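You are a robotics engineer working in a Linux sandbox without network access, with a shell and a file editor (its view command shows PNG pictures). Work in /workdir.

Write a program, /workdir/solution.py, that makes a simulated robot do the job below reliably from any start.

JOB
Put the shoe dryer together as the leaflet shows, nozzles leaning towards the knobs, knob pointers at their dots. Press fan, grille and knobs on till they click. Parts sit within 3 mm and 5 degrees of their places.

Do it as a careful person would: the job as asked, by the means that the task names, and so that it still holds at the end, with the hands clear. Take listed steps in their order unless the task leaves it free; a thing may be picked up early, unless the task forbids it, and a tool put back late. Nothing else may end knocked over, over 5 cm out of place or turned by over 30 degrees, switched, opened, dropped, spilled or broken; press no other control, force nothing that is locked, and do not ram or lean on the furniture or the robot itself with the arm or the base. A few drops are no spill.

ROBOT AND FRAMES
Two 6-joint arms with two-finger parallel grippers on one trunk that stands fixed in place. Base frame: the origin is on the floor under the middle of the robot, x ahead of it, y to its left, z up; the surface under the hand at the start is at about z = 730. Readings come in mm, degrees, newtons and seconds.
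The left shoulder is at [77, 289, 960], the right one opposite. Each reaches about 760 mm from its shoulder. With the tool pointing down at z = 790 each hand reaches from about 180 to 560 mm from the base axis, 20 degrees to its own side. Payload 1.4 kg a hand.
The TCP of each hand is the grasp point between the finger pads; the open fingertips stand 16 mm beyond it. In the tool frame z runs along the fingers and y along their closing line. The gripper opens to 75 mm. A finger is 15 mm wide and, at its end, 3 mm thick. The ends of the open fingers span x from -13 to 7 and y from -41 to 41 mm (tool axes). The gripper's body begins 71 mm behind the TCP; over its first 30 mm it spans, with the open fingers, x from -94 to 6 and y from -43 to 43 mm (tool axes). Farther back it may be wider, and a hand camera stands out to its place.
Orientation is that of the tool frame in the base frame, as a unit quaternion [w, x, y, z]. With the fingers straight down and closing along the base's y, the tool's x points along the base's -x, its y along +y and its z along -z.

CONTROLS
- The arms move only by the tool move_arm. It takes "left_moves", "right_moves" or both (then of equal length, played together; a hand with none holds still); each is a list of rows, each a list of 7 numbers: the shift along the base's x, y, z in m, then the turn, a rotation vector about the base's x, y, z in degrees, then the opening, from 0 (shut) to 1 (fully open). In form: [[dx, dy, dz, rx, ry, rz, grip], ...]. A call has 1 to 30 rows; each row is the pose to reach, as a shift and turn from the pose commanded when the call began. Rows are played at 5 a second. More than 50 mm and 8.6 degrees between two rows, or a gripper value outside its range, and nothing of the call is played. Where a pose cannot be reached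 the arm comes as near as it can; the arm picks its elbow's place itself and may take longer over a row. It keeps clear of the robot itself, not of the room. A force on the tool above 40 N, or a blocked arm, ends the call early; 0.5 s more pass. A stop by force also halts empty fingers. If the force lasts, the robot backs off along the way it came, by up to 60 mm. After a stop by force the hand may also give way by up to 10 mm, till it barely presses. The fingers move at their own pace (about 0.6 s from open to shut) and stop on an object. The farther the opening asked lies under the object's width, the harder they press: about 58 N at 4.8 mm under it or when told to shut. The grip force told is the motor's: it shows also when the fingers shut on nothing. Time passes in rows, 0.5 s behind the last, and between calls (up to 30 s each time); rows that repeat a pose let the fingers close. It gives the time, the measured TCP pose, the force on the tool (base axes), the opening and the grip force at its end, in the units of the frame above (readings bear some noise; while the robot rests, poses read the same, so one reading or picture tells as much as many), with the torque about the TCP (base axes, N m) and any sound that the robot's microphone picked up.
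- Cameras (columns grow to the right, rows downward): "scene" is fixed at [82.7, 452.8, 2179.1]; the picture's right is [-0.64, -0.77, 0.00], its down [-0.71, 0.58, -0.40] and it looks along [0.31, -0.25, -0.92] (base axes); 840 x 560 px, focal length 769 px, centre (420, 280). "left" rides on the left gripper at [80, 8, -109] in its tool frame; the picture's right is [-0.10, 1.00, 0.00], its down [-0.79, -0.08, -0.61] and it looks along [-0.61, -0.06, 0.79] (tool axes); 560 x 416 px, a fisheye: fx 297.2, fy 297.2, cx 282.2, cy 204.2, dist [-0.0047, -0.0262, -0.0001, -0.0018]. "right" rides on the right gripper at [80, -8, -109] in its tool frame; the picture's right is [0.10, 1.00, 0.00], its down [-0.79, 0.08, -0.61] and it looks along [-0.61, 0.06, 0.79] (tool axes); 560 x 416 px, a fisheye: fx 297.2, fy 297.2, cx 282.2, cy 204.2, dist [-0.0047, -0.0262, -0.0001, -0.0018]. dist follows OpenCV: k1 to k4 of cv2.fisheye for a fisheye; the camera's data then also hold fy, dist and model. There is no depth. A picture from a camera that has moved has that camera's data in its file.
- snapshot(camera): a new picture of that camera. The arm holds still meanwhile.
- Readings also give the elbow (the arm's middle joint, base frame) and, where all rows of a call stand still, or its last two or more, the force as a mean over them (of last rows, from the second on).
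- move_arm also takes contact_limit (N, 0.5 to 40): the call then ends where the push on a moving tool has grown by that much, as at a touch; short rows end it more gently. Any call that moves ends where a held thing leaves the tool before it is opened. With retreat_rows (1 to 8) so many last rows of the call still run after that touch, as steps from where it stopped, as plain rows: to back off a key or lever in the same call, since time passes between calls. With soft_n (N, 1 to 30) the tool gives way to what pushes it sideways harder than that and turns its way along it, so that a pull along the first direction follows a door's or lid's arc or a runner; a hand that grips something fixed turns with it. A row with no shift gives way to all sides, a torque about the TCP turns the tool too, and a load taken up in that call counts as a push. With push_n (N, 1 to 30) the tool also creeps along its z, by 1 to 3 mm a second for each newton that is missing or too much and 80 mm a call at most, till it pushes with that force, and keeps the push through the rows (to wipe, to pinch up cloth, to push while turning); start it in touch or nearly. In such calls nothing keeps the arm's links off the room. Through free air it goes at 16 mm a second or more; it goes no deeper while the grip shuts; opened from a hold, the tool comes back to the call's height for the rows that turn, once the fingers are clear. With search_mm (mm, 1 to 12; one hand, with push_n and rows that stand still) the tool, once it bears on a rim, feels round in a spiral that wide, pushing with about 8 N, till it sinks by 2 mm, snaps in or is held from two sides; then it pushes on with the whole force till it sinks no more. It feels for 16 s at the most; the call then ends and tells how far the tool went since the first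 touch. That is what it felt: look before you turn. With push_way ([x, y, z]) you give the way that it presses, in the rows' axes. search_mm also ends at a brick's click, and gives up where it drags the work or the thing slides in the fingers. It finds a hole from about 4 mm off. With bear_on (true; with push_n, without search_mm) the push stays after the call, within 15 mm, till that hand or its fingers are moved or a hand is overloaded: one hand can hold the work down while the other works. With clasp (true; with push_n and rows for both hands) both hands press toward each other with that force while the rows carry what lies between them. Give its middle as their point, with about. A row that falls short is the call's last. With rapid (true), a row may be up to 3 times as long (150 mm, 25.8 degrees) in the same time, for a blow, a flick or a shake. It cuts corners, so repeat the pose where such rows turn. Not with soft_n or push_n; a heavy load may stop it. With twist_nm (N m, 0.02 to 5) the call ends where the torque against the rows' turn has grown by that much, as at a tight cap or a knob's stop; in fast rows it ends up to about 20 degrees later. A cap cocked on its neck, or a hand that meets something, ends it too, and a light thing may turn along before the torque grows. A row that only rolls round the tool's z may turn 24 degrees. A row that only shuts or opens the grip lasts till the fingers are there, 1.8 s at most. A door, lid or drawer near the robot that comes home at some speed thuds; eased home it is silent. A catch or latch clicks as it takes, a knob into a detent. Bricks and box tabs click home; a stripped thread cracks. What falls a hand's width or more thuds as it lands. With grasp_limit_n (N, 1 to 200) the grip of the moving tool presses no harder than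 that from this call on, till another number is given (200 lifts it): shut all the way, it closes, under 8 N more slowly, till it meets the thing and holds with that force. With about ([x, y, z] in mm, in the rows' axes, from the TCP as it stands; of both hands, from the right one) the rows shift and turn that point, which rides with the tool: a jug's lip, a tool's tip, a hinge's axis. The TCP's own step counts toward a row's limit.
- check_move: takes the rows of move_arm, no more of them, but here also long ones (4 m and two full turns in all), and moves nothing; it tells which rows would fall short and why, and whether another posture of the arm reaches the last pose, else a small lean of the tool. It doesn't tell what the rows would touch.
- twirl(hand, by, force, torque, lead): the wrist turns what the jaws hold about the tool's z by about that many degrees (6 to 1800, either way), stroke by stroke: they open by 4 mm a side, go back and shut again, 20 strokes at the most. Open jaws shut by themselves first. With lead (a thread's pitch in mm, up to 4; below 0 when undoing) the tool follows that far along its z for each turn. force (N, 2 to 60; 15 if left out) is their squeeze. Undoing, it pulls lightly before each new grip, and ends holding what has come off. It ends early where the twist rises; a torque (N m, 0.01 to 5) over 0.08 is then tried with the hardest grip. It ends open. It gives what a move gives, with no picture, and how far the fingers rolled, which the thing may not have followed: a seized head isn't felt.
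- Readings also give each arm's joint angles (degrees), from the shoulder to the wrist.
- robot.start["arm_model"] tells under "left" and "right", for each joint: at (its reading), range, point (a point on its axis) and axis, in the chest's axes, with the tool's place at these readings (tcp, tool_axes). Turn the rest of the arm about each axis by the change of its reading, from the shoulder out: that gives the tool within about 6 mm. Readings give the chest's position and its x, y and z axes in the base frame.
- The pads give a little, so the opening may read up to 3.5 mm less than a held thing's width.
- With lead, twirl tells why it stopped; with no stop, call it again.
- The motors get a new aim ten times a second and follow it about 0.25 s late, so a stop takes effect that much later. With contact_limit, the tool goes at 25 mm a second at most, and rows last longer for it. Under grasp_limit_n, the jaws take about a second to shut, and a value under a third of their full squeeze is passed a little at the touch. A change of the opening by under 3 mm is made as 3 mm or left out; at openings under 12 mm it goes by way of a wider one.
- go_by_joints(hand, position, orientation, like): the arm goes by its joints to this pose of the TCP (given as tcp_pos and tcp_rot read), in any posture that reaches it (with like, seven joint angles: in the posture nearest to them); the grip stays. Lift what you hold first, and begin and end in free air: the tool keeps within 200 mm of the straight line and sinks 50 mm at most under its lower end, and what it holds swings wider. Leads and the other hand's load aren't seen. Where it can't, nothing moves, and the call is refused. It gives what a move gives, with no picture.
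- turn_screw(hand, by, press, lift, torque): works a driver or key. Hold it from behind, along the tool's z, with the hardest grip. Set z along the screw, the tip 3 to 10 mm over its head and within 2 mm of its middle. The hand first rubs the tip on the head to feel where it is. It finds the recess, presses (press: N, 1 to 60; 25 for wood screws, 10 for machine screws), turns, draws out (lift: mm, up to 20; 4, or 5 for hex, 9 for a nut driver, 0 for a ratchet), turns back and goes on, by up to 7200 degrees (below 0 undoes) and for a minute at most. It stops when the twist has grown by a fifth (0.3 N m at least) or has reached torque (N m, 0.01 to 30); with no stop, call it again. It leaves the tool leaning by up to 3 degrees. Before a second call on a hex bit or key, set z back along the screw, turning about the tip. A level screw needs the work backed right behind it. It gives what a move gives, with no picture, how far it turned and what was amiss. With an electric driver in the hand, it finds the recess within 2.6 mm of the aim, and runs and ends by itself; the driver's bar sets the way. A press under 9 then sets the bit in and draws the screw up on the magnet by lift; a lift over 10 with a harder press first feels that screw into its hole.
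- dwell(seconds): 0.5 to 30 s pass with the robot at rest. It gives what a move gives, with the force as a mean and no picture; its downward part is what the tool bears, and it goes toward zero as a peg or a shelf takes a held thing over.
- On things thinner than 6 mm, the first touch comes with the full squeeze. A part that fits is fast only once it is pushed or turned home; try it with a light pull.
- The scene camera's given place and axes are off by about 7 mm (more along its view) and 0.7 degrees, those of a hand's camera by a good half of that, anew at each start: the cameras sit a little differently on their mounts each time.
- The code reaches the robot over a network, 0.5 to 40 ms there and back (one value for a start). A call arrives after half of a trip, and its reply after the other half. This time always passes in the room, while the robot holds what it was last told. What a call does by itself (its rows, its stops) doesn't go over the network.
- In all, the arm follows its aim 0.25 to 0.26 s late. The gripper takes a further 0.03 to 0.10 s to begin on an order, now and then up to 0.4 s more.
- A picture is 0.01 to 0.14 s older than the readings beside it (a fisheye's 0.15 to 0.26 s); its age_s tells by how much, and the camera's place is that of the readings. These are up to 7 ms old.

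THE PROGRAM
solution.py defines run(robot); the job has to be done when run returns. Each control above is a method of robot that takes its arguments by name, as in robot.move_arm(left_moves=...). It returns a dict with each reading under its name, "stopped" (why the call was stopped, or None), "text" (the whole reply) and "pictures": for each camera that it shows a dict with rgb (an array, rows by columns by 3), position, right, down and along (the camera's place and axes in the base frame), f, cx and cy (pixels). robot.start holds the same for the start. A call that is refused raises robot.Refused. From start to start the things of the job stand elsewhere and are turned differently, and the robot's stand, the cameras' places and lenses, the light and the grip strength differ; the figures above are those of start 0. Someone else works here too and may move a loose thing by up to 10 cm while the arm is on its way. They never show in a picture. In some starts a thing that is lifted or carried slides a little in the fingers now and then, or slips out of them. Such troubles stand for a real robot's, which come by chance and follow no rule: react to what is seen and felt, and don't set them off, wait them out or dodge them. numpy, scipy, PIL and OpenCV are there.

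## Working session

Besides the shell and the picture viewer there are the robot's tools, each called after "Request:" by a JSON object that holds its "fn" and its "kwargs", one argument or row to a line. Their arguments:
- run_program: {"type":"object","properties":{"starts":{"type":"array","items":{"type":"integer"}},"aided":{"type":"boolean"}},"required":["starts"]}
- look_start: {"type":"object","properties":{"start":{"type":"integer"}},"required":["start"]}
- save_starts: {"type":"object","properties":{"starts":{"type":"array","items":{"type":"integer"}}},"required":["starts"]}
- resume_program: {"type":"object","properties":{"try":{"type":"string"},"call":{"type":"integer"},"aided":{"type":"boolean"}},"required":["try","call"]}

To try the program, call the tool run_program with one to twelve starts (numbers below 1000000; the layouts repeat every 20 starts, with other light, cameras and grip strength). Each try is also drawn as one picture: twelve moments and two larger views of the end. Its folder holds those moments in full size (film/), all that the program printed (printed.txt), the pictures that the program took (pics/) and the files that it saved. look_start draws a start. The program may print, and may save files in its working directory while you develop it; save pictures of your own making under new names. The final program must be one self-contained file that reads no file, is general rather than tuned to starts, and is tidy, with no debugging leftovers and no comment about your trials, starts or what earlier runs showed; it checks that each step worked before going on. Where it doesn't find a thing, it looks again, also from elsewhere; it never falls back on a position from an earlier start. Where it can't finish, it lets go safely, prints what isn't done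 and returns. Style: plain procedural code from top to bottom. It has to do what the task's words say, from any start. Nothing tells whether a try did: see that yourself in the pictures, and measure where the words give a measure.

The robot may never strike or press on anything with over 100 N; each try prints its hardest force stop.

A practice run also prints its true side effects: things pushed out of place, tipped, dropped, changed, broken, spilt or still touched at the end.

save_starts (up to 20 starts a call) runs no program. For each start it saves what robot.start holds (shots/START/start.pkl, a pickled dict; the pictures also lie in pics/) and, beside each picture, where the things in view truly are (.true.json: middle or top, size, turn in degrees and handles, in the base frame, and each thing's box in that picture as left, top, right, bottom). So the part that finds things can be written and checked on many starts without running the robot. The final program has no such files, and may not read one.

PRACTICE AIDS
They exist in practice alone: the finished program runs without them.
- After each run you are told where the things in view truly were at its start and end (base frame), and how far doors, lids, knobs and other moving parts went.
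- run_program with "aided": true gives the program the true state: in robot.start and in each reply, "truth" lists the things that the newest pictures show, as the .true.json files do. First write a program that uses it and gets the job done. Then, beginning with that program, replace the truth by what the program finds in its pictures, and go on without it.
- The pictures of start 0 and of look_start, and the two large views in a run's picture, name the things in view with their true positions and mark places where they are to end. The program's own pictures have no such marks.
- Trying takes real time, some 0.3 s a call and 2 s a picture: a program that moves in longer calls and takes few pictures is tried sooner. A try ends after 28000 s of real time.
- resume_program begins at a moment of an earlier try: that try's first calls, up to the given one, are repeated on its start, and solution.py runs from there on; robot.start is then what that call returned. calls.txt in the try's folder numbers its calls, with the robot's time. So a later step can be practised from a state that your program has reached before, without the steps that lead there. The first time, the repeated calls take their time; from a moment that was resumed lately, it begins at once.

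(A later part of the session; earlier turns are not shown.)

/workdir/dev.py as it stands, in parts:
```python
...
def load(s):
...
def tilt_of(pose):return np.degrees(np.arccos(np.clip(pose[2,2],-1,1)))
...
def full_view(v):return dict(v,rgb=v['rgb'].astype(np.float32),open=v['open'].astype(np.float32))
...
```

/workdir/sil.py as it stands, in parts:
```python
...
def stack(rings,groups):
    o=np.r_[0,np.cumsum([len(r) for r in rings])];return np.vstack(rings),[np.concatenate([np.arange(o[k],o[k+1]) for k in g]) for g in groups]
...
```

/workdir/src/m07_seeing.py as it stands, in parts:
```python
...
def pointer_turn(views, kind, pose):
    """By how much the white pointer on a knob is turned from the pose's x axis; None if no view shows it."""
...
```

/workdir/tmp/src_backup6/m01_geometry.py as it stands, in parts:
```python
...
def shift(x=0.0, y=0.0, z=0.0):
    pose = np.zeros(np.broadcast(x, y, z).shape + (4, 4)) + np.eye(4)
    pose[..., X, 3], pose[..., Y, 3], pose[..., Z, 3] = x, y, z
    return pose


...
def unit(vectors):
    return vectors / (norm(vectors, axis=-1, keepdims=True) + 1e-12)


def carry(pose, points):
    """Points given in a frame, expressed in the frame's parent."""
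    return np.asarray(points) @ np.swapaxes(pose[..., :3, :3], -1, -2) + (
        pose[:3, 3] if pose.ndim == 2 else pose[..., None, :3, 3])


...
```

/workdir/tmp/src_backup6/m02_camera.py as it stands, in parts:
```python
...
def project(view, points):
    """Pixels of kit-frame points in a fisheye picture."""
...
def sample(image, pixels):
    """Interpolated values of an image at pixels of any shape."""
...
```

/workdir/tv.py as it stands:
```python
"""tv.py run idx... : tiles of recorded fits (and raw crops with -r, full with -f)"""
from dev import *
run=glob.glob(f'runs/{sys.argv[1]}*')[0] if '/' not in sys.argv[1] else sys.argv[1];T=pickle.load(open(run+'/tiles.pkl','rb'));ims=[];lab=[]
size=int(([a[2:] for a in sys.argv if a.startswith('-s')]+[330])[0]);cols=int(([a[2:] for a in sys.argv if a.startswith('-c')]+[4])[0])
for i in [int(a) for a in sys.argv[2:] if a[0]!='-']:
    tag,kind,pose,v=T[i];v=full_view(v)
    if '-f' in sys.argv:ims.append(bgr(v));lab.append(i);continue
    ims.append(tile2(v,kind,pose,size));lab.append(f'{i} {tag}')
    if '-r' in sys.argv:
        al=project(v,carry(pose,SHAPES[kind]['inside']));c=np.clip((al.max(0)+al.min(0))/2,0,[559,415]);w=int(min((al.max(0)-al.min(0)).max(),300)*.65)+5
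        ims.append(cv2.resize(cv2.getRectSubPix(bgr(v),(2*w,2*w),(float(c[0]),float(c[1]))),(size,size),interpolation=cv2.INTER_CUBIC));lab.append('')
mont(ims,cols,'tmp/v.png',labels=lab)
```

```bash
cd /workdir; cat src/m07_seeing.py
```

```text
# ---------------------------------------------------------------- finding the parts

WOOD_TINT = np.array([1.19, 1, 0.74])
HUE_SECTORS = {TEAL: (160, 207, 0.36), GREEN: (213, 264, 0.45), YELLOW: (271, 287, 0.32), ORANGE: (300, 329, 0.58),
               RED: (330, 380, 0.35), BLUE: (95, 155, 0.22)}
MAT = solid(166, -172, 44, 203, TABLE, TABLE + 1)
LEAFLET_WIDTH, LEAFLET_HEIGHT, LEAFLET_LEAN = 420, 297, 27.5
CELL = 4.0
SURE_ENOUGH, BEYOND_DOUBT = 0.45, 0.72
WHOLE_TABLE = np.array([[-310, -590, TABLE - 3], [350, 610, 70]])


def corners_of(body):
    signs = np.array([[x, y, z] for x in (-1, 0, 1) for y in (-1, -0.5, 0, 0.5, 1) for z in (-1, 1)])
    return carry(body[0], signs * body[1])


def covered_by(view, solids):
    """Which pixels show one of the solids."""
    image = np.zeros(view['open'].shape, np.uint8)
    for body in solids:
        fill_hull(image, project(view, corners_of(body)))
    return image > 0


def board_colours(view):
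    points = np.array([[x, y, BOARD] for x in range(-190, 121, 15) for y in range(-380, 381, 15)])
    pixels = project(view, points[~hidden(view['pose'][:3, 3], points, FIXTURES, 3)])
    colours = sample(view['rgb'], pixels)
    return colours[(sample(view['open'], pixels) > 0.99) & (colours.max(1) < 240)]


def label_hues(view, tint, papers, on_base=False):
    """Give each pixel its hue class.

    On the mat, the papers and the base, unless a part is looked for there, only dark grey counts as grey.
    """
    rgb = cv2.GaussianBlur(view['rgb'], (0, 0), 0.7) * (WOOD_TINT / tint).astype(np.float32) + 6
    redness, blueness = np.log(rgb[..., 0] / rgb[..., 1]), np.log(rgb[..., 2] / rgb[..., 1])
    strength, angle = np.hypot(redness, blueness), (np.degrees(np.arctan2(blueness, redness)) - 60) % 360 + 60
    warmth = 0.5 * redness - 0.85 * blueness
    neutral = (redness > -0.085) & (warmth < 0.17) & (strength < 0.25)
    ground = ~neutral & (strength < 0.45) & (view['open'] > 0)
    light = rgb[..., 1] / np.median(rgb[..., 1][ground] if ground.sum() > 500 else rgb[..., 1])
    hues = np.full(light.shape, GROUND_HUE, np.uint8)
    hues[covered_by(view, FIXTURES) | ((light < 0.45) & (redness < 0)) | (view['rgb'][..., 0] > 245)] = UNSURE
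    tinged = np.interp(light, [0.25, 0.35, 0.5, 0.7, 1], [0.47, 0.39, 0.27, 0.21, 0.17])
    hues[neutral | ((warmth < tinged) & (strength < tinged + 0.05) & (redness > -0.085))] = GREY
    hues[neutral & (light > 1.5)] = WHITE
    for surface, share in [([BASE], 0.8 if on_base else 0.35), ([MAT], 0.65), (papers, 0.7)]:
        area = covered_by(view, surface) & (hues == GREY)
        lit = covered_by(view, surface) & neutral & (view['open'] > 0)
        if lit.any():
            hues[area & (light > share * np.percentile(light[lit], 70))] = UNSURE
    for hue, (first, last, least) in HUE_SECTORS.items():
        hues[(angle > first) & (angle < last) & (strength > least)] = hue
    rims = cv2.morphologyEx((hues == YELLOW).astype(np.uint8), cv2.MORPH_CLOSE, np.ones((5, 5), np.uint8))
    for outline in cv2.findContours(rims, cv2.RETR_EXTERNAL, cv2.CHAIN_APPROX_SIMPLE)[0]:
        cv2.fillConvexPoly(rims, cv2.convexHull(outline), 1)
    hues[(rims > 0) & (hues <= GREY)] = YELLOW
    view['hues'], view['light'], view['pale'] = hues, light, (neutral & (light > 0.9)).astype(np.float32)


def hues_at(view, points, screens):
    """The hue class that the view shows for each point, -1 where it doesn't show the point."""
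    height, width = view['open'].shape
    column, row = np.clip(np.rint(project(view, points)), 0, [width - 1, height - 1]).astype(int).T
    hues = np.where(view['open'][row, column] > 0, view['hues'][row, column].astype(np.int8), -1)
    shown = np.flatnonzero(hues >= 0)
    hues[shown[hidden(view['pose'][:3, 3], points[shown], screens)]] = -1
    return hues


def count_votes(views, points, screens):
    """How many views show each hue class at each point."""
    votes = np.zeros((BLUE + 2, len(points)), np.uint8)
    for view in views:
        votes[hues_at(view, points, screens), np.arange(len(points))] += 1
    return votes[:-1]


def support(votes, hue):
    """From -1 to 1: how well the votes agree that there is a thing of this hue."""
    votes = votes.astype(np.float32)
    against = votes[GROUND_HUE] + votes[WHITE] + 0.15 * (votes[UNSURE:].sum(0) - votes[hue])
    return (votes[hue] - against) / (votes[hue] + against + 1)


def climb(score, poses, spreads, random, tries=120):
    """The best pose found by shaking the best of the given ones by ever smaller (6-number) spreads."""
    for wobble in spreads:
        best = poses[np.argsort(-score(poses))[:6]]
        poses = best[random.integers(len(best), size=tries)]
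        steps = random.normal(0, 1, (tries, 6)) * wobble
        poses[:, :3, :3] = Rotation.from_rotvec(steps[:, 3:], degrees=True).as_matrix() @ poses[:, :3, :3]
        poses[:, :3, 3] += steps[:, :3]
        poses = np.concatenate([best, poses])
    scores = score(poses)
    return poses[scores.argmax()], scores.max()


def find_leaflet(views, random):
    """Solids of the leaflet's card and its strut; none if no view shows it."""
    lean, half = rot(Y, LEAFLET_LEAN), LEAFLET_WIDTH / 2
    border = [(y, z, 0, out) for y in np.linspace(-half + 20, half - 20, 9) for z, out in ((0, -1), (LEAFLET_HEIGHT, 1))]
    border += [(side * half, z, side, 0) for side in (-1, 1) for z in np.linspace(15, LEAFLET_HEIGHT - 15, 8)]
    border = np.array(border)
    points = [carry(lean, np.column_stack([0 * border[:, 0], border[:, :2] + way * border[:, 2:]]))
              for way in (-5, -40, 5, 25)]
    points, signs = np.vstack(points), np.repeat([1, 1, -1, -1], len(border))

    def score(poses):
        total = np.zeros(len(poses))
        for view in views:
            pixels = project(view, carry(poses, points))
            total += ((sample(view['pale'], pixels) - 0.5) * sample(view['open'], pixels)) @ signs
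        return total

    x, y, yaw = np.mgrid[130:341:30, -450:481:30, -24:25:8].reshape(3, -1)
    pose, merit = climb(score, shift(x, y, TABLE) @ rot(Z, yaw), np.outer([12, 8, 5, 3, 2, 1], [1, 1, 0, 0, 0, 0.3]), random)
    card = moved(pose @ lean, [solid(2, 0, 3, half + 1, 0, LEAFLET_HEIGHT)])
    strut = moved(pose @ shift(x=181) @ rot(Y, -20), [solid(0, 0, 4, half - 5, 0, 215)])
    return card + strut if merit > 40 else []


def edge_evidence(view, shape, pose, reach, screens):
    """Find the shape's outline in a view: its points, their pixel offsets and slopes, and which were found."""
    eye = carry(inv(pose), view['pose'][:3, 3])
    edges, marks = shape['edges'], shape['marks']
    facing = [np.sum((eye - edges[:, :3]) * edges[:, k:k + 3], 1) for k in (6, 9)]
    outline = facing[0] * facing[1] < 0
    edges = edges[outline, :6] * np.where(facing[1][outline, None] > 0, [1, 1, 1, -1, -1, -1], 1)
    edges = edges[~hidden(eye, edges[:, :3], shape['solids'], -0.7)]
    if shape['hue'] == GREY:
        edges = edges[carry(pose, edges[:, :3])[:, Z] > TABLE + 6]
    rays, light, dark = unit(eye - marks[:, :3]), marks[:, 6:9], marks[:, 9:]
    shaded = ((light - dark) @ pose[Z, :3] > 0.6) | np.all(light == dark, 1)
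    marks = marks[shaded & (np.sum(rays * light, 1) > 0.3) & (np.sum(rays * dark, 1) > 0.3), :6]
    is_mark = np.repeat([False, True], [len(edges), len(marks)])
    points = carry(pose, np.vstack([edges, marks])[:, :3])
    pixels, normals, slopes = edge_geometry(view, points, np.vstack([edges, marks])[:, 3:] @ pose[:3, :3].T)
    shown = (sample(view['open'], pixels) > 0.99) & ~hidden(view['pose'][:3, 3], points, screens, 0.5)
    points, pixels, normals, slopes, is_mark = (a[shown] for a in (points, pixels, normals, slopes, is_mark))
    offsets = np.arange(-reach - 2.25, reach + 2.3, 0.5)
    line = pixels[:, None] + offsets[:, None] * normals[:, None]
    colours = sample(view['rgb'], line)
    column, row = np.moveaxis(np.clip(np.rint(line), 0, np.array(view['open'].shape[::-1]) - 1).astype(int), -1, 0)
    hues = view['hues'][row, column]
    own = uniform_filter1d((hues == shape['hue']) + 0.4 * (hues == UNSURE), 3, axis=1)
    step, middle = colours[:, 5:-2] - colours[:, 2:-5], (offsets[7:] + offsets[:-7]) / 2
    level = colours[:, 5:-2].mean(2) + colours[:, 2:-5].mean(2) + 40
    tinting = norm(step - step.mean(2, keepdims=True), axis=2)
    contrast = np.where(is_mark[:, None], np.maximum(step.sum(2), 0) / 2, np.hypot(norm(step, axis=2), 2 * tinting))
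    border = np.where(is_mark[:, None], 0.7 * own[:, :-7], own[:, :-7] * (1.25 - own[:, 7:]) + 0.05)
    found, merit = best_peak(contrast, middle, border * np.exp(-0.5 * (middle / reach) ** 2) / level)
    telling = np.where(is_mark, 1, 1 - 0.6 * own[:, -4:].mean(1))
    return points, found, slopes, merit > 0.03, np.maximum(telling, merit > 0.03)


def fit_shape(views, shape, pose, reaches, screens, prior, expected):
    """Move the pose till the shape's outline lies on the pictures' edges; also gives information and fit."""
    pivot = shift(*shape['middle'])
    pose, expected = pose @ pivot, expected @ pivot
    for reach in reaches:
        evidence = [edge_evidence(view, shape, pose @ inv(pivot), reach, screens) for view in views]
        points, offsets, slopes, found, telling = (np.concatenate(column) for column in zip(*evidence))
        rows = motion_rows(points[found], slopes[found], pose[:3, 3])
        step, information = robust_step(rows, offsets[found], 0.25 + reach / 5, prior, gap(pose, expected))
        pose = nudge(pose, step)
    fit = np.sum(np.exp(-0.5 * ((offsets[found] - rows @ step) / 0.6) ** 2)) / (telling.sum() + 20)
    return pose @ inv(pivot), information, fit


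def look_alikes(kind):
    """Moves that take a part into poses that look much the same."""
    middle = shift(*SHAPES[kind]['middle'])
    flips = [np.eye(4), rot(Y, 180)]
    if kind.endswith('duct'):
        flips += [rot(Z, 90), rot(Z, 90) @ rot(Y, 180)]
    elif kind == 'cartridge':
        flips = [np.eye(4), rot(Y, 90)]
    elif kind.endswith('knob'):
        flips += [rot(Z, yaw) @ rot(Y, 90) for yaw in (0, 90, 180, 270)]
    elif kind == 'nozzle':
        flips = [np.eye(4), rot(Y, -28) @ rot(X, 180) @ rot(Y, 28)]
    return [middle @ flip @ inv(middle) for flip in flips]


def showing(views, point):
    """The views that have the point in sight, nearest first."""
    near = sorted(views, key=lambda view: norm(view['pose'][:3, 3] - point))
    spots = point + 20 * np.vstack([np.eye(3), -np.eye(3)])
    return [view for view in near if np.sum(hues_at(view, spots, [BASE]) >= 0) > 2]


def solids_near(solids, point, radius):
    return [body for body in solids if distance_to(body, point) < radius]


def wrong_shade(views, shape, pose):
    """How far the part's brightness lies outside of what its kind has; lying, a duct catches more light."""
    points = carry(pose, shape['inside'])
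    lights = np.concatenate([sample(view['light'], project(view, points))[hues_at(view, points, []) == shape['hue']]
                             for view in views])
    light = np.median(lights) / (1 + 0.5 * norm(pose[:2, Z])) if len(lights) else 1
    return min(abs(np.log(light / np.clip(light, *shape['shades']))), 0.6)


def match(views, kind, pose, screens, reaches=(5, 4, 3, 2, 1.5), prior=spread(10, 15), expected=None):
    """Refine a guessed pose, pulled towards the expected one; gives a finding, with a quality from outline and hues."""
    shape = SHAPES[kind]
    screens = around(solids_near(screens, pose[:3, 3], 260), pose[:3, 3])
    pose, information, fit = fit_shape(views, shape, pose, reaches, screens, prior, pose if expected is None else expected)
    points = carry(pose, np.vstack([shape['inside'], shape['outside']]))
    inside, outside = support(count_votes(views, points, screens), shape['hue']).reshape(2, -1)
    quality = fit + 0.5 * inside.mean() - 0.5 * np.maximum(outside, 0).mean()
    return {'kind': kind, 'pose': pose, 'information': information, 'fit': fit, 'quality': quality, 'pointer seen': False}


def judge(views, kind, pose, screens, reaches=(5, 4, 3, 2, 1.5)):
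    """As match, with the quality lessened if the part has the wrong shade, floats or sticks in something."""
    finding, shape = match(views, kind, pose, screens, reaches), SHAPES[kind]
    points = carry(finding['pose'], shape['inside'])
    near = GROUND + solids_near(screens, points[0], 180)
    heights = [distance_to(body, points).min() for body in near]
    misplaced = max(-min(heights[:2]), 0) + min(max(min(heights) - 6, 0), 10)
    within = np.any([distance_to(body, points) < 0 for body in near if body[1][Z] != (HOLDER_TOP - BOARD) / 2], 0)
    crowded = np.mean(within & np.all([distance_to(hole, points) > 0 for hole in HOLES], 0))
    finding['quality'] -= 0.04 * misplaced + 1.5 * max(crowded - 0.25, 0) + wrong_shade(views, shape, finding['pose'])
    return finding


def best_of(findings):
    return max(findings, key=lambda finding: finding['quality'])


def pointer_turn(views, kind, pose):
    """By how much the white pointer on a knob is turned from the pose's x axis; None if no view shows it."""
    angles, along, across = np.arange(-180, 180, 1.0), np.arange(2.0, 9.5), np.arange(-3.5, 3.6, 0.25)
    strip = np.stack(np.broadcast_arrays(along[:, None], across, KNOB_OUTLINE[1][1]), -1).reshape(-1, 3)
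    points = carry(pose @ rot(Z, angles), strip).reshape(len(angles), len(along), len(across), 3)
    total, weights = np.zeros(len(angles)), 0
    for view in views:
        eye = carry(inv(pose), view['pose'][:3, 3]) - strip[0]
        if unit(eye)[Z] < 0.3:
            continue
        pixels = project(view, points)
        white = uniform_filter1d(np.log(sample(view['rgb'].min(2), pixels) + 8), 7, axis=2)
        own = sample(np.float32(view['hues'] == SHAPES[kind]['hue']) + np.float32(view['hues'] == UNSURE) / 2, pixels)
        flanked = (own[..., :-18] * own[..., 18:]).mean(1, keepdims=True) ** 0.25
        bar = (white[..., 9:-9] - (white[..., :-18] + white[..., 18:]) / 2) * flanked
        shows = np.minimum(bar, 1.3 * np.median(bar, 1, keepdims=True)).mean(1).max(1)
        if shows.max() > np.clip(4 * np.percentile(shows, 75), 0.05, 0.15):
            weight = unit(eye)[Z] / norm(eye) ** 3
            total, weights = total + weight * shows, weights + weight
    if not weights:
        return None
    best = angles[total.argmax()]
    peak = np.maximum(total - 0.75 * total.max(), 0) * (np.abs((angles - best + 180) % 360 - 180) < 30)
    return np.degrees(np.angle(peak @ np.exp(1j * np.radians(angles))))


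def vents_are_low(views, pose):
    """Whether a cartridge's dark vents lie towards the bottom of this pose; standing, it is taken to be upright."""
    if abs(pose[Z, Z]) > 0.8:
        return pose[Z, Z] > 0
    x, z = np.meshgrid([-15.5, -8, 0, 8, 15.5], np.r_[6:20, 25:39])
    lead = 0
    for view in views:
        eye = carry(inv(pose), view['pose'][:3, 3])
        points = carry(pose, np.stack([x, 0 * x + np.copysign(6, eye[Y]), z], -1))
        if np.mean(hues_at(view, points.reshape(-1, 3), [BASE]) == GREEN) > 0.7:
            darkness = np.log(sample(view['rgb'][..., 1], project(view, points)) + 8) @ [3, -2, -2, -2, 3]
            lead += (darkness[:14].mean() - darkness[14:].mean()) * abs(eye[Y]) / norm(eye) ** 2
    return lead >= 0


def read_marks(views, part, trust=1.0):
    """Turn a part's pose to agree with its pointer or its vents."""
    if part['kind'] == 'cartridge' and not vents_are_low(views, part['pose']):
        part['pose'] = part['pose'] @ shift(z=44) @ rot(Y, 180)
    turn = pointer_turn(views, part['kind'], part['pose']) if part['kind'].endswith('knob') else None
    if turn is not None:
        small = abs(turn) < 6 and part.get('pointer seen')
        part['pose'], part['pointer seen'] = part['pose'] @ rot(Z, trust * turn if small else turn), True
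    return part


def settled(kind, pose):
    """The pose laid level on its nearest side and put down on the table or the board."""
    middle = pose @ shift(*SHAPES[kind]['middle'])
    axis = middle[:3, np.abs(middle[Z, :3]).argmax()]
    axis = axis * np.sign(axis[Z])
    middle = nudge(middle, np.concatenate([[0, 0, 0], unit(np.cross(axis, UP)) * angle_between(axis, UP)]))
    pose = middle @ shift(*-SHAPES[kind]['middle'])
    points = carry(pose, SHAPES[kind]['edges'][:, :3])
    return shift(z=-min(distance_to(body, points + 100 * UP).min() - 100 for body in GROUND)) @ pose


def best_reading(views, guesses, screens, random):
    """The best finding near the guesses (kind, pose); while it is doubtful, its neighbours are tried too."""
    findings = [judge(views, kind, pose @ flip, screens) for kind, pose in guesses for flip in look_alikes(kind)]
    for turn in range(24):
        best = best_of(findings)
        if not 0.1 + 0.012 * turn < best['quality'] < 1 - 0.008 * turn:
            break
        kind = random.choice([best['kind']] + [kind for kind, _ in guesses if kind.endswith('duct')])
        middle = best['pose'] @ shift(*SHAPES[best['kind']]['middle'])
        middle = nudge(middle, random.normal(0, [2, 2, 2, 6, 6, 6]))
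        if kind.endswith('duct'):
            middle = middle @ shift(z=random.choice([-12, 0, 12])) @ rot(Z, random.normal(0, 25))
        flips = look_alikes(kind)
        pose = middle @ shift(*-SHAPES[kind]['middle']) @ flips[turn % len(flips)]
        findings.append(judge(views, kind, settled(kind, pose) if turn // 4 % 2 == 0 else pose, screens))
    best = best_of(findings)
    return read_marks(views, judge(views, best['kind'], best['pose'], screens, (3, 2, 1.5)))


def search_field(field, corner, kind, seed, random):
    """The pose near the seed at which a part of this kind best fills a grid of support values."""
    shape = SHAPES[kind]
    points = np.vstack([shape['inside'], shape['outside'][::2]]) - shape['middle']
    weights = np.repeat([1, -0.7], [len(shape['inside']), len(points) - len(shape['inside'])]) / len(shape['inside'])

    def score(poses):
        cells = np.clip(((carry(poses, points) - corner) / CELL + 0.5).astype(int), 0, np.array(field.shape) - 1)
        return field[cells[..., X], cells[..., Y], cells[..., Z]] @ weights

    guesses = []
    for _ in range(3):
        poses = shift(*(seed + random.normal(0, 6, (1500, 3))).T)
        poses[:, :3, :3] = Rotation.random(len(poses), random_state=random).as_matrix()
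        poses[:100, :3, :3] = rot(Z, random.uniform(0, 360, 100))[:, :3, :3]
        guesses.append(climb(score, poses, np.outer([8, 6, 5, 4, 3, 2, 1.5, 1], [1, 1, 1, 2, 2, 2]), random, 200))
    pose, merit = max(guesses, key=lambda guess: guess[1])
    return pose @ shift(*-shape['middle']), merit


def find_parts(views, wanted, region, known, random):
    """Findings, best first, of the wanted kinds {kind: count} in a box region, beside the known solids."""
    corner = region[0]
    grid = np.stack(np.meshgrid(*(np.arange(low, high, CELL) for low, high in region.T), indexing='ij'), -1)
    floor = count_votes(views, grid[:, :, 0].reshape(-1, 3), [BASE]).reshape(-1, *grid.shape[:2])
    table = cv2.erode((floor[GROUND_HUE] > floor[GREY] + floor[WHITE]).astype(np.uint8), None)
    fill_hull(table, np.argwhere(table | (distance_to(GROUND[1], grid[:, :, 0]) < 0))[:, ::-1].copy())
    free = np.repeat(cv2.dilate(table, None, iterations=5)[..., None] > 0, grid.shape[2], 2)

    def clear_out(solids, margin):
        for body in solids:
            extent = (carry(body[0], body[1] * np.array(list(np.ndindex(2, 2, 2))) * 2 - body[1]) - corner) / CELL
            block = tuple(slice(max(int(a) - 2, 0), max(int(b) + 4, 0)) for a, b in zip(extent.min(0), extent.max(0)))
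            free[block] &= distance_to(body, grid[block]) > margin

    free &= np.pad(np.ones(np.array(free.shape) - 2, bool), 1)
    clear_out([GROUND[1], BASE] + known, 0)
    votes = count_votes(views, grid[free], [BASE] + [body for body in known if norm(body[1]) > 150])
    counted, findings, screens = free.copy(), [], FIXTURES + known
    for hue in dict.fromkeys(SHAPES[kind]['hue'] for kind in wanted):
        kinds = [kind for kind in wanted if SHAPES[kind]['hue'] == hue]
        field = np.full(free.shape, -1, np.float32)
        field[counted] = support(votes, hue)
        seeds = sum(weight * gaussian_filter(np.maximum(field, 0), width, mode='constant', truncate=2.5)
                    for weight, width in ((1.25, 1.6), (-1.25, 7)))
        for _ in range(2 * sum(wanted[kind] for kind in kinds) + 10):
            seed = grid[np.unravel_index(np.argmax(seeds * free), seeds.shape)]
            sure = [finding['kind'] for finding in findings if finding['quality'] > BEYOND_DOUBT]
            if np.max(seeds * free) < 0.2 or all(sure.count(kind) >= wanted[kind] for kind in kinds):
                break
            near = showing(views, seed)[:9]
            guesses = [(kind, search_field(np.where(free, field, -0.5), corner, kind, seed, random)[0]) for kind in kinds]
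            best = best_reading(near, guesses, screens, random)
            if best['quality'] > SURE_ENOUGH:
                findings.append(best)
                screens = screens + moved(best['pose'], SHAPES[best['kind']]['solids'])
                clear_out(moved(best['pose'], SHAPES[best['kind']]['solids']), 2)
                for body in moved(best['pose'], SHAPES[best['kind']]['solids']):
                    near = np.nonzero(seeds > 0.15)
                    seeds[near] *= distance_to(body, grid[near]) > 12
            near = np.nonzero(seeds > 0.15)
            seeds[near] *= norm(grid[near] - seed, axis=1) > 30
    return sorted(findings, key=lambda finding: -finding['quality'])
```

```bash
cd /workdir; python3 tv.py runs/028_start51 31 32 33 34 35 36 38 39 40 41 42 43 -r -s300 -c6
```

```text
(no output)
```

View /workdir/tmp/v.png

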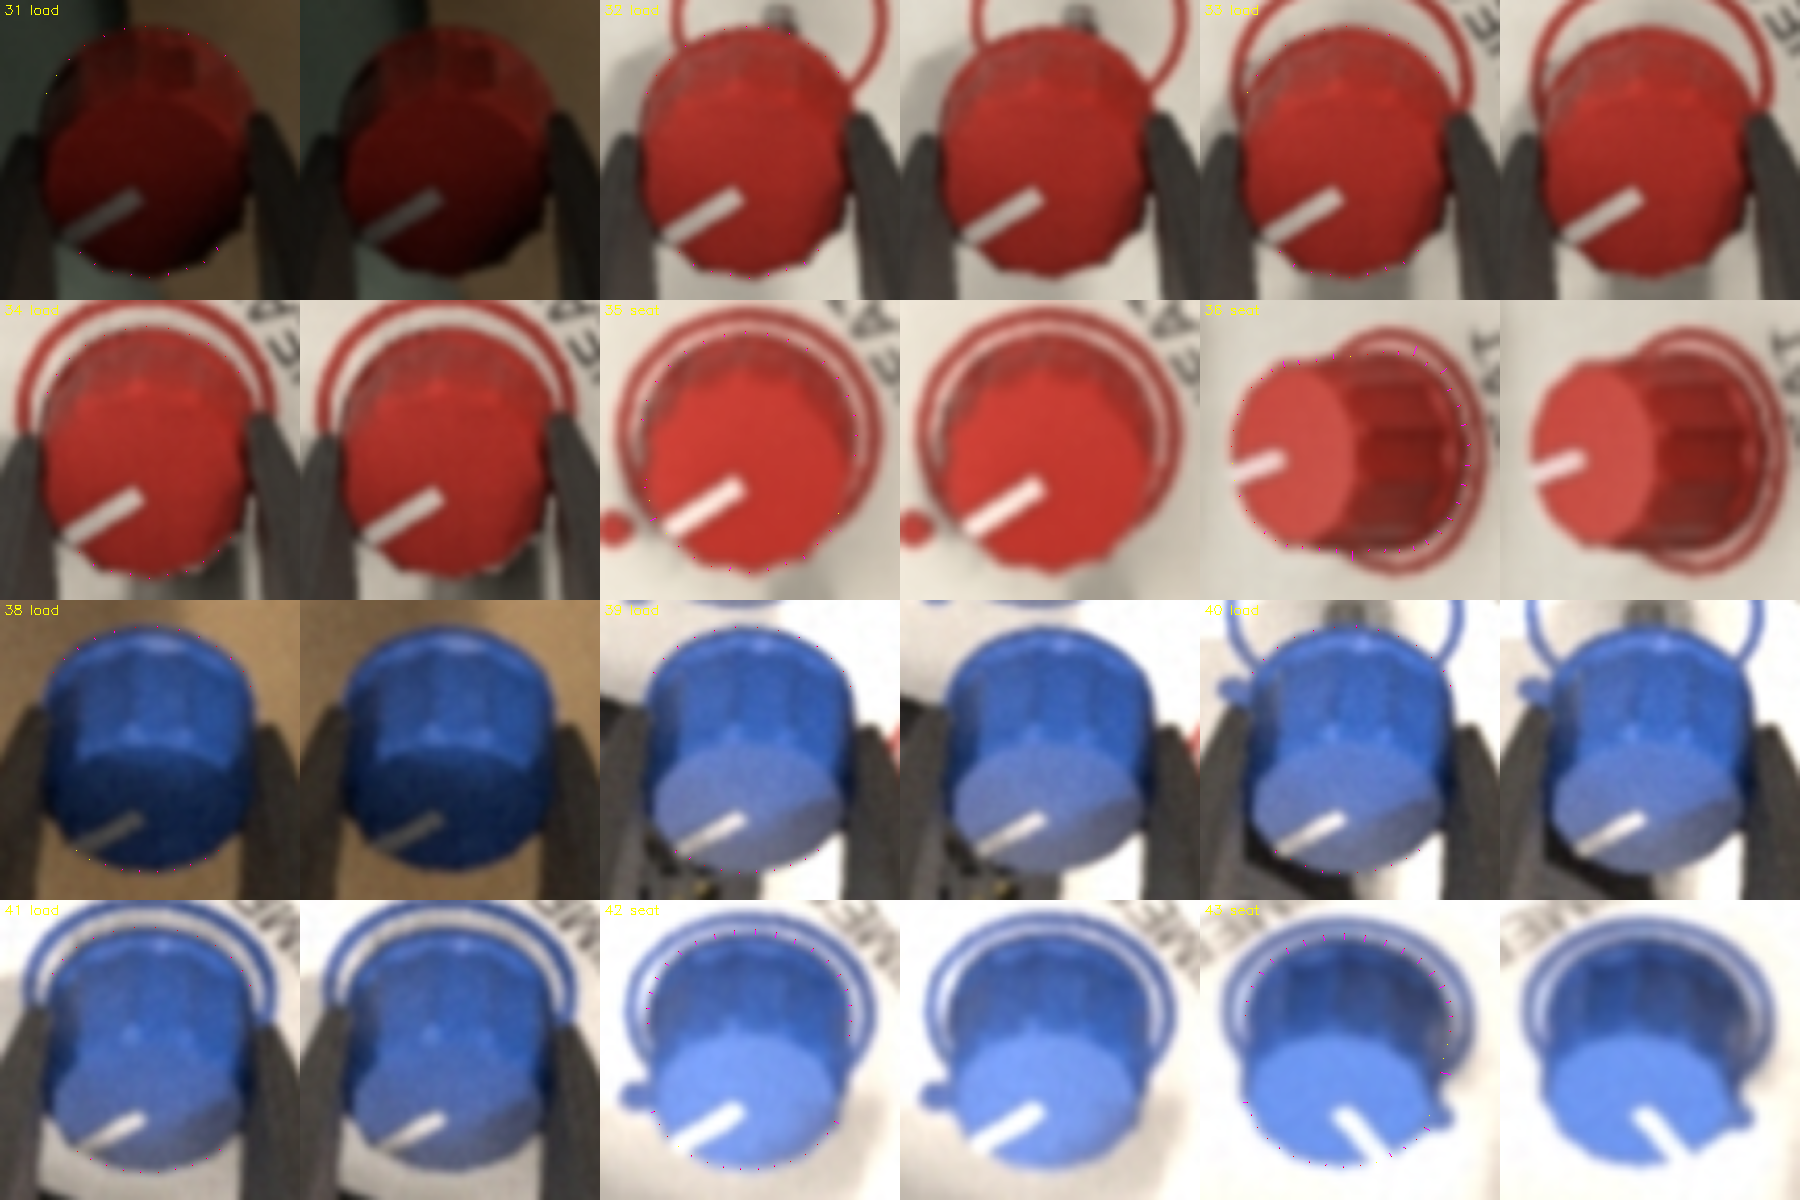

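```bash
cd /workdir; cat > t68.py <<'E'
from dev import *
import os
K=[]
for run in sorted(glob.glob('runs/02[0-9]_*/tiles.pkl')):
    try:T=pickle.load(open(run,'rb'))
    except Exception as e:print(run,e);continue
    n=0
    for i,(tag,kind,pose,v) in enumerate(T):
        if kind.endswith('knob') and 'truth' in v and tag in('load','seat','check') and v['truth']['tilt']<=3 and tilt_of(pose)<8:
            K.append((run[5:16],i,tag,kind,pose,v));n+=1
    print(run,n)
    del T
pickle.dump(K,open('tmp/knobs.pkl','wb'));print(len(K))
E
python3 t68.py; ls -la tmp/knobs.pkl; grep -n "KNOB_OUTLINE" src/*.py
```

```text
runs/020_start5/tiles.pkl 0
runs/021_start25/tiles.pkl 0
runs/021_start26/tiles.pkl 0
runs/025_start0/tiles.pkl 0
runs/025_start10/tiles.pkl 14
runs/025_start12/tiles.pkl 14
runs/025_start4/tiles.pkl 12
runs/027_start41/tiles.pkl 14
runs/027_start42/tiles.pkl 17
runs/027_start43/tiles.pkl 14
runs/027_start48/tiles.pkl 15
runs/027_start49/tiles.pkl 14
runs/028_start51/tiles.pkl 14
runs/028_start53/tiles.pkl 14
runs/028_start54/tiles.pkl 14
runs/028_start56/tiles.pkl 12
168
-rw-r--r-- 1 agent agent 196315473 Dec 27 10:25 tmp/knobs.pkl
src/m05_shapes.py:103:KNOB_OUTLINE = [(13.3, 0), (11.15, 17.6)]
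src/m05_shapes.py:109:    'heat knob': round_shape(RED, KNOB_OUTLINE),
src/m05_shapes.py:110:    'timer knob': round_shape(BLUE, KNOB_OUTLINE),
src/m07_seeing.py:240:    strip = np.stack(np.broadcast_arrays(along[:, None], across, KNOB_OUTLINE[1][1]), -1).reshape(-1, 3)
src/m08_planning.py:246:            eyes = (table['poses'] @ arm['mount'])[:, :3, 3] - [0, 0, KNOB_OUTLINE[1][1]]
```

```bash
cd /workdir; cat > t69.py <<'E'
from dev import *
K=pickle.load(open('tmp/knobs.pkl','rb'))
def fine(view,pose,lo=2.0,hi=9.6,level=0.4,top=KNOB_OUTLINE[1][1],mode=0,half=2.2):
    along,across=np.arange(lo,hi,0.25),np.arange(-half,half+.01,0.1)
    strip=np.stack(np.broadcast_arrays(along[:,None],across,top),-1)
    ch=view['rgb'].min(2)
    for _ in range(4):
        white=sample(ch,project(view,carry(pose,strip.reshape(-1,3)))).reshape(len(along),-1)
        if mode&1:white=white**2.2
        floor=np.linspace(white[:,:3].mean(1),white[:,-3:].mean(1),len(across)).T
        white=white-floor
        bar=np.maximum(white-level*white.max(1,keepdims=True),0)+1e-9
        mid=bar@across/bar.sum(1)
        i,j=np.triu_indices(len(along),8)
        slope=np.median((mid[j]-mid[i])/(along[j]-along[i])) if not mode&2 else np.polyfit(along,mid,1)[0]
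        off=np.median(mid-slope*along)
        pose=pose@shift(y=off)@rot(Z,np.degrees(np.arctan(slope)))
    return pose,np.std(mid-slope*along),off
def yaw(p):return np.degrees(np.arctan2(p[1,0],p[0,0]))
w=lambda a:(a+180)%360-180
R=[]
opts=[{},{'mode':1},{'mode':2},{'mode':3},{'lo':1.5,'hi':10.1},{'level':.6},{'level':.25},{'half':1.8},{'half':2.6}]
for run,i,tag,kind,pose,v in K:
    v=full_view(v)
    t=pointer_turn([v],kind,pose)
    if t is None:continue
    p=pose@rot(Z,t);tr=v['truth']['yaw']+90
    if abs(w(yaw(p)-tr))>20:print('far',run,i,tag,w(yaw(p)-tr));continue
    F=[fine(v,p,**o) for o in opts]
    el=unit(carry(inv(pose),v['pose'][:3,3])-[0,0,17.6])[Z]
    R.append((run,i,tag,el,w(yaw(p)-tr),[w(yaw(f[0])-tr) for f in F],F[0][1],(inv(p)@F[0][0])[1,3]))
for r in R:
    if r[2]=='load':print(r[0],r[1],r[2],'%.2f'%r[3],'%.1f'%r[4],np.round(r[5],1),'%.2f %.2f'%r[6:])
for tag in('load','seat','check'):
    E=np.array([[r[4]]+r[5] for r in R if r[2]==tag]);print(tag,len(E),'rms',np.sqrt((E**2).mean(0)),'\n  max',np.abs(E).max(0),'\n  mean',E.mean(0))
E
python3 t69.py
```

```text
025_start10 34 load 0.69 0.3 [1.8 1.8 1.7 1.7 2.1 2.  1.8 2.  1.7] 0.05 -0.35
025_start10 35 load 0.69 -0.4 [1.2 1.3 1.3 1.4 1.5 0.9 1.3 0.8 1.3] 0.04 -0.42
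025_start10 36 load 0.69 0.2 [2.8 2.6 2.6 2.5 2.4 2.8 2.8 2.7 2.7] 0.07 -0.56
025_start10 40 load 0.91 1.2 [ 0.2  0.7  0.2  0.7 -0.   0.4  0.1  0.6  0. ] 0.02 0.37
025_start10 41 load 0.91 0.5 [-0.5 -0.5 -0.5 -0.4 -0.7 -0.5 -0.5 -0.4 -0.5] 0.03 0.28
025_start10 42 load 0.91 0.8 [-0.   0.   0.1  0.2 -0.2 -0.  -0.   0.1  0. ] 0.03 0.24
025_start10 43 load 0.91 0.8 [ 0.1  0.2  0.1  0.2 -0.2  0.2  0.1  0.1  0.1] 0.02 0.19
025_start12 48 load 0.58 -2.7 [ 0.1  0.   0.1 -0.1 -0.2  0.4  0.   0.5 -0.1] 0.04 -0.64
025_start12 49 load 0.57 -2.2 [-0.2 -0.2 -0.3 -0.3 -0.5 -0.1 -0.2  0.  -0.3] 0.03 -0.44
025_start12 50 load 0.57 -2.1 [-0.4 -0.3 -0.4 -0.4 -0.5 -0.2 -0.5 -0.1 -0.5] 0.03 -0.33
025_start12 51 load 0.57 -1.9 [-1.  -1.  -1.  -1.  -1.3 -0.8 -1.1 -0.6 -1.2] 0.04 -0.33
025_start12 55 load 0.71 0.1 [-0.9 -0.7 -1.  -0.7 -0.9 -0.8 -1.  -0.8 -0.9] 0.02 0.14
025_start12 56 load 0.71 -0.4 [-1.4 -1.5 -1.4 -1.5 -1.3 -1.6 -1.3 -1.6 -1.3] 0.01 0.29
025_start12 57 load 0.71 -0.2 [-0.8 -0.7 -0.8 -0.8 -0.8 -0.8 -0.8 -0.9 -0.7] 0.02 0.18
025_start12 58 load 0.71 -0.2 [-0.8 -0.8 -0.9 -0.9 -0.8 -1.  -0.7 -1.1 -0.7] 0.02 0.22
025_start4/ 41 load 0.95 -1.0 [-1.1 -1.1 -1.  -1.  -1.  -1.1 -1.1 -1.2 -1. ] 0.01 -0.04
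025_start4/ 42 load 0.95 -0.8 [-0.8 -0.7 -0.7 -0.7 -0.6 -0.7 -0.8 -0.7 -0.8] 0.01 -0.04
025_start4/ 43 load 0.95 0.0 [-0.5 -0.5 -0.2 -0.2 -0.3 -0.5 -0.5 -0.4 -0.5] 0.03 0.07
025_start4/ 47 load 0.71 -2.1 [-1.  -1.5 -1.1 -1.6 -1.6 -1.4 -0.9 -1.8 -1. ] 0.04 -0.31
025_start4/ 48 load 0.71 -2.7 [-3.2 -3.7 -2.9 -3.4 -3.  -3.9 -2.8 -4.2 -2.8] 0.03 0.02
025_start4/ 49 load 0.71 -2.0 [ 0.   0.6  0.   0.4 -0.5  0.   0.   0.   0. ] 0.05 -0.14
025_start4/ 50 load 0.71 -3.3 [-0.6 -0.2 -0.7 -0.4 -0.9 -0.7 -0.6 -0.8 -0.5] 0.05 -0.37
027_start41 26 load 0.83 0.5 [-0.1 -0.1 -0.2 -0.1 -0.2 -0.1 -0.2  0.1 -0.3] 0.03 0.17
027_start41 27 load 0.83 0.4 [1.3 1.5 1.3 1.6 1.1 1.5 1.2 1.6 1.2] 0.02 0.08
027_start41 28 load 0.84 0.3 [0.7 0.9 0.6 0.8 0.6 0.7 0.6 0.7 0.7] 0.01 0.10
027_start41 29 load 0.84 -0.2 [0.8 0.9 0.7 0.9 0.7 0.8 0.7 0.8 0.8] 0.01 0.01
027_start41 33 load 0.71 1.2 [-1.3 -0.8 -1.2 -0.5 -0.9 -1.6 -1.2 -1.4 -1.1] 0.04 0.44
027_start41 34 load 0.71 0.9 [-0.8 -0.8 -0.6 -0.7 -0.4 -0.9 -0.6 -0.9 -0.7] 0.03 0.44
027_start41 35 load 0.71 1.2 [-0.9 -0.7 -0.7 -0.6 -0.5 -0.8 -0.9 -0.9 -0.8] 0.03 0.54
027_start41 36 load 0.71 1.2 [-0.9 -0.7 -0.9 -0.7 -0.9 -1.  -0.9 -1.  -0.8] 0.03 0.51
027_start42 39 load 1.00 2.4 [0.4 0.4 0.4 0.4 0.4 0.2 0.6 0.  0.6] 0.02 0.58
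027_start42 40 load 0.99 1.6 [-0.  -0.1 -0.1 -0.1 -0.1 -0.3  0.1 -0.4  0.2] 0.02 0.47
027_start42 41 load 0.99 1.8 [ 0.2  0.1  0.2  0.1  0.1 -0.   0.4 -0.1  0.3] 0.01 0.50
027_start42 44 load 0.91 -2.5 [ 0.1  0.1  0.1  0.1  0.2  0.   0.1 -0.1  0.1] 0.01 -0.76
027_start42 45 load 0.91 -1.8 [1.  1.  1.  1.1 1.2 1.  1.  0.8 1. ] 0.02 -0.69
027_start42 46 load 0.91 -1.6 [0.4 0.5 0.6 0.5 0.6 0.5 0.5 0.4 0.4] 0.02 -0.55
027_start42 51 load 0.90 1.9 [2.6 3.8 2.7 3.9 2.9 3.2 2.3 3.3 2.6] 0.14 0.09
027_start42 52 load 0.90 -0.1 [0.1 0.2 0.  0.1 0.1 0.2 0.  0.2 0.1] 0.05 0.12
027_start42 53 load 0.90 -0.2 [0.5 0.6 0.3 0.5 0.2 0.6 0.4 0.7 0.4] 0.04 0.04
027_start42 54 load 0.90 -0.0 [-0.2 -0.  -0.3 -0.1 -0.4 -0.3 -0.1 -0.3 -0.1] 0.04 0.17
027_start43 28 load 0.69 -0.3 [-0.4 -0.9 -0.5 -0.8 -0.6 -0.5 -0.2 -0.8  0. ] 0.05 -0.05
027_start43 29 load 0.69 0.4 [ 0.3  0.3  0.3  0.3 -0.1  0.3  0.3  0.3  0.2] 0.03 0.21
027_start43 30 load 0.69 1.3 [0.2 0.1 0.3 0.2 0.1 0.4 0.1 0.5 0.2] 0.04 0.46
027_start43 31 load 0.69 -0.9 [-0.1 -0.8  3.8 -0.8  0.1 -0.1 -0.1 -0.5  0. ] 0.23 0.13
027_start43 40 load 0.69 -1.2 [-0.9 -1.2  0.1  0.  -0.7 -1.  -0.8 -1.2 -0.7] 0.10 -0.04
027_start43 41 load 0.69 0.3 [1.1 1.  1.  0.7 1.  1.2 1.1 1.1 1.1] 0.03 -0.06
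027_start43 42 load 0.69 -0.7 [-0.  -0.4  0.1 -0.4 -0.4 -0.1  0.  -0.3  0.2] 0.03 0.08
027_start43 43 load 0.69 -1.9 [-1.5 -1.8 -1.9 -2.1 -1.3 -1.4 -1.5 -1.3 -1.5] 0.07 0.07
027_start48 37 load 0.71 -3.3 [-2.3 -2.2 -2.3 -2.2 -1.8 -2.4 -2.1 -3.1 -1.9] 0.04 -0.66
027_start48 38 load 0.71 -4.2 [-1.3 -1.1 -1.8 -1.5 -2.  -1.1 -1.6 -1.2 -1.7] 0.07 -0.90
027_start48 39 load 0.71 -4.0 [-0.   0.6 -0.7 -0.2 -0.3  0.4 -0.2  0.1  0.2] 0.11 -1.06
027_start48 40 load 0.71 -3.5 [-1.7 -1.8 -2.  -2.2 -1.8 -1.9 -1.6 -2.3 -1.4] 0.06 -0.79
027_start48 44 load 0.72 0.3 [-0.9 -0.7 -0.8 -0.7 -0.8 -0.7 -1.  -0.4 -1.1] 0.02 0.34
027_start48 45 load 0.72 1.9 [-0.1 -0.   0.   0.   0.1 -0.1 -0.  -0.1  0. ] 0.07 0.48
027_start48 46 load 0.72 2.3 [1.5 1.5 1.5 1.6 1.6 1.6 1.4 1.6 1.4] 0.05 0.29
027_start48 47 load 0.72 2.3 [1.5 1.5 1.6 1.6 1.7 1.5 1.4 1.7 1.4] 0.06 0.24
027_start49 34 load 0.68 -0.2 [1.2 0.8 1.3 0.7 1.1 1.3 1.3 1.1 1.4] 0.02 -0.26
027_start49 35 load 0.68 0.4 [0.8 0.5 0.7 0.2 0.5 0.8 0.8 0.7 0.9] 0.02 0.03
027_start49 36 load 0.69 -3.0 [ 0.6 -0.2  0.3 -0.9  0.5  0.5  0.5  0.3  0.6] 0.03 -0.48
027_start49 40 load 0.68 -0.7 [-0.8 -1.9  0.1 -1.8 -1.1 -1.2 -0.6 -1.1 -0.6] 0.12 -0.01
027_start49 41 load 0.68 -2.0 [-1.1 -1.4 -1.  -1.4 -1.3 -1.2 -1.2 -1.2 -1.1] 0.05 -0.31
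027_start49 42 load 0.69 -2.0 [-1.  -1.3 -0.5 -1.  -0.7 -1.3 -1.  -1.3 -0.9] 0.07 -0.45
027_start49 43 load 0.69 -3.0 [-1.7 -2.  -1.6 -2.  -1.3 -1.8 -1.7 -1.8 -1.6] 0.05 -0.42
028_start51 31 load 0.91 0.3 [-0.   0.1 -0.   0.1 -0.   0.1 -0.1  0.2 -0.1] 0.02 0.12
028_start51 32 load 0.91 -0.3 [-0.7 -0.7 -0.7 -0.6 -0.7 -0.7 -0.7 -0.6 -0.7] 0.01 0.10
028_start51 33 load 0.91 -0.2 [-0.5 -0.5 -0.5 -0.5 -0.5 -0.5 -0.4 -0.6 -0.5] 0.02 0.08
028_start51 34 load 0.91 0.0 [-0.5 -0.6 -0.5 -0.5 -0.6 -0.6 -0.5 -0.6 -0.5] 0.02 0.15
028_start51 38 load 0.69 2.2 [-0.4 -0.4 -1.  -0.7 -0.5 -0.5 -0.4 -0.4 -0.6] 0.07 0.55
028_start51 39 load 0.69 3.9 [0.5 0.6 0.5 0.6 0.8 0.3 0.6 0.3 0.6] 0.03 0.70
028_start51 40 load 0.69 4.2 [1.5 1.5 1.4 1.4 1.6 1.4 1.6 1.2 1.8] 0.03 0.51
028_start51 41 load 0.69 3.7 [ 0.2  0.2 -0.3 -0.2  0.1 -0.1  0.4 -0.3  0.5] 0.05 0.62
028_start53 27 load 0.71 3.1 [-0.9 -0.7 -0.9 -0.7 -0.6 -0.9 -0.8 -0.9 -0.8] 0.03 0.94
028_start53 28 load 0.71 2.3 [-0.4 -0.4 -0.6 -0.6 -0.5 -0.4 -0.5 -0.5 -0.4] 0.03 0.88
028_start53 29 load 0.71 3.0 [-0.5 -0.3 -0.7 -0.6 -0.6 -0.5 -0.5 -0.7 -0.3] 0.03 0.92
028_start53 30 load 0.71 2.2 [-0.9 -0.8 -1.2 -1.1 -1.1 -0.9 -1.  -0.9 -0.8] 0.04 0.87
028_start53 34 load 0.91 0.5 [0.4 1.  0.3 1.  0.3 0.4 0.3 0.5 0.3] 0.01 -0.03
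028_start53 35 load 0.91 -0.4 [-0.3 -0.3 -0.2 -0.2 -0.3 -0.3 -0.3 -0.2 -0.3] 0.01 -0.02
028_start53 36 load 0.92 -0.3 [-0.5 -0.3 -0.4 -0.3 -0.5 -0.4 -0.5 -0.4 -0.5] 0.01 -0.01
028_start53 37 load 0.92 -0.2 [-0.2 -0.1 -0.2 -0.1 -0.3 -0.2 -0.3 -0.2 -0.3] 0.01 0.00
028_start54 26 load 0.70 -1.9 [-1.3 -1.1 -1.  -0.9 -1.1 -1.7 -1.1 -1.7 -0.8] 0.04 -0.42
028_start54 27 load 0.70 -3.0 [-1.4 -1.1 -1.3 -1.1 -1.4 -1.5 -1.3 -1.7 -1.2] 0.07 -0.69
028_start54 28 load 0.70 -2.0 [-1.5 -1.3 -1.4 -1.2 -1.3 -2.  -1.3 -2.1 -1.2] 0.05 -0.64
028_start54 29 load 0.70 -1.8 [-1.  -0.9 -0.6 -0.6 -0.8 -1.3 -0.9 -1.3 -0.8] 0.06 -0.56
028_start54 34 load 0.68 0.4 [3.5 3.4 3.5 3.2 3.5 3.8 3.3 3.8 3.3] 0.06 -0.59
028_start54 35 load 0.68 -0.9 [3.  2.8 2.6 2.5 3.  3.6 2.4 3.8 2.2] 0.07 -0.81
028_start54 36 load 0.68 -0.8 [3.3 3.1 2.7 2.6 3.3 4.4 2.6 4.2 2.5] 0.06 -0.90
028_start56 35 load 0.70 0.3 [-1.2 -1.2 -0.9 -0.9 -0.4 -1.3 -1.2 -1.2 -1.2] 0.05 0.32
028_start56 36 load 0.70 0.4 [-1.4 -1.3 -0.9 -0.9 -1.2 -1.3 -1.4 -1.3 -1.4] 0.04 0.54
028_start56 37 load 0.70 0.8 [-1.2 -1.3 -0.9 -0.9 -1.  -1.3 -1.3 -1.2 -1.4] 0.04 0.52
028_start56 38 load 0.70 1.5 [-0.9 -0.8 -0.5 -0.5 -0.6 -1.  -0.8 -0.9 -0.8] 0.03 0.58
028_start56 48 load 1.00 -2.9 [-0.  -0.  -0.   0.   0.   0.  -0.1  0.  -0.1] 0.02 -0.92
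028_start56 49 load 1.00 -1.7 [ 0. -0. -0. -0. -0.  0.  0. -0.  0.] 0.01 -0.58
028_start56 50 load 1.00 -1.4 [-0.3 -0.2 -0.3 -0.2 -0.3 -0.3 -0.3 -0.3 -0.3] 0.01 -0.44
load 93 rms [1.82 1.16 1.22 1.18 1.18 1.16 1.31 1.09 1.36 1.08] 
  max [4.21 3.52 3.76 3.82 3.87 3.51 4.44 3.26 4.25 3.33] 
  mean [-0.23 -0.14 -0.14 -0.09 -0.15 -0.15 -0.15 -0.14 -0.19 -0.11]
seat 48 rms [2.17 0.92 0.93 0.84 0.84 0.84 0.97 0.9  1.02 0.89] 
  max [4.82 2.93 2.84 2.02 2.02 2.09 3.36 2.85 2.93 2.3 ] 
  mean [-0.13  0.02 -0.01 -0.04 -0.07 -0.04  0.04 -0.    0.08 -0.05]
check 23 rms [1.51 0.72 0.71 0.7  0.7  0.71 0.77 0.71 0.8  0.68] 
  max [2.67 1.82 1.65 1.75 1.66 1.76 2.11 1.74 2.42 1.75] 
  mean [-0.28 -0.12 -0.13 -0.14 -0.15 -0.15 -0.13 -0.11 -0.15 -0.11]
```

```bash
cd /workdir; grep -E "#(34|35|36|37|38)$" runs/028_start54/notes.txt;  grep -E "#(34|35|36|37)$" runs/025_start10/notes.txt; grep -E "#(48|49|50|51)$" runs/025_start4/notes.txt; python3 tv.py runs/028_start54 34 35 36 37 -r -s450 -c4
```

```text
load timer knob [-0.0 -0.1 0.2 0.0 0.0 0.0] 0.33 0.48  True ERR[0.0 0.2 -0.1] tilt 1/1 #34
load timer knob [-0.0 0.0 0.3 -0.0 0.0 0.0] 0.32 0.46  True ERR[-0.3 -0.1 -0.2] tilt 0/1 #35
load timer knob [-0.1 0.1 0.3 -0.0 0.0 0.0] 0.43 0.58  True ERR[-0.3 0.3 0.7] tilt 0/1 #36
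seat timer knob [0.1 0.2 -0.7 0.1 -0.2 0.0] 0.40 0.59 rivals [6.4 6.4 6.4] ERR[0.0 0.2 -0.4] tilt 0/0 #37
seat timer knob [0.1 0.0 -1.0 0.1 -0.2 0.0] 0.55 0.90 rivals [] ERR[0.1 0.0 -0.7] tilt 0/0 #38
load heat knob [-0.0 0.0 0.2 0.0] 0.41 0.50 slip 0.53 [-0.6 -0.1 1.0 -0.3]  True ERR[0.3 -0.1 0.3] tilt 1/2 #34
load heat knob [-0.0 -0.1 0.2 0.0] 0.49 0.59 slip 0.62 [-0.4 -0.1 0.8 -0.1]  True ERR[0.4 -0.1 0.8] tilt 0/2 #35
load heat knob [-0.1 0.0 0.1 -0.0] 0.46 0.56 slip 0.57 [-0.4 -0.0 0.6 -0.2]  True ERR[0.1 0.5 0.8] tilt 1/2 #36
seat heat knob [0.1 0.1 -0.9 -0.1 -0.2 0.0] 0.40 0.59 rivals [6.3 5.7] ERR[0.1 0.1 -0.6] tilt 0/0 #37
load timer knob [0.1 -0.1 0.2 0.0] 0.44 0.58 slip 0.62 [-0.2 -0.1 0.9 0.6]  True ERR[0.7 -0.3 -1.0] tilt 1/2 #48
load timer knob [-0.1 -0.1 0.2 -0.0] 0.40 0.55 slip 0.62 [-0.8 -0.2 1.5 0.1]  True ERR[0.3 -0.9 -0.5] tilt 0/1 #49
load timer knob [0.2 0.1 0.1 0.0] 0.24 0.42 slip 0.42 [0.1 0.1 0.3 -0.1]  True ERR[0.1 -0.9 -0.9] tilt 0/1 #50
seat timer knob [-0.1 0.3 -0.6 0.0 0.0 -0.0] 0.34 0.55 rivals [5.0 6.0 0.9] ERR[-0.1 0.3 -0.3] tilt 0/0 #51
```

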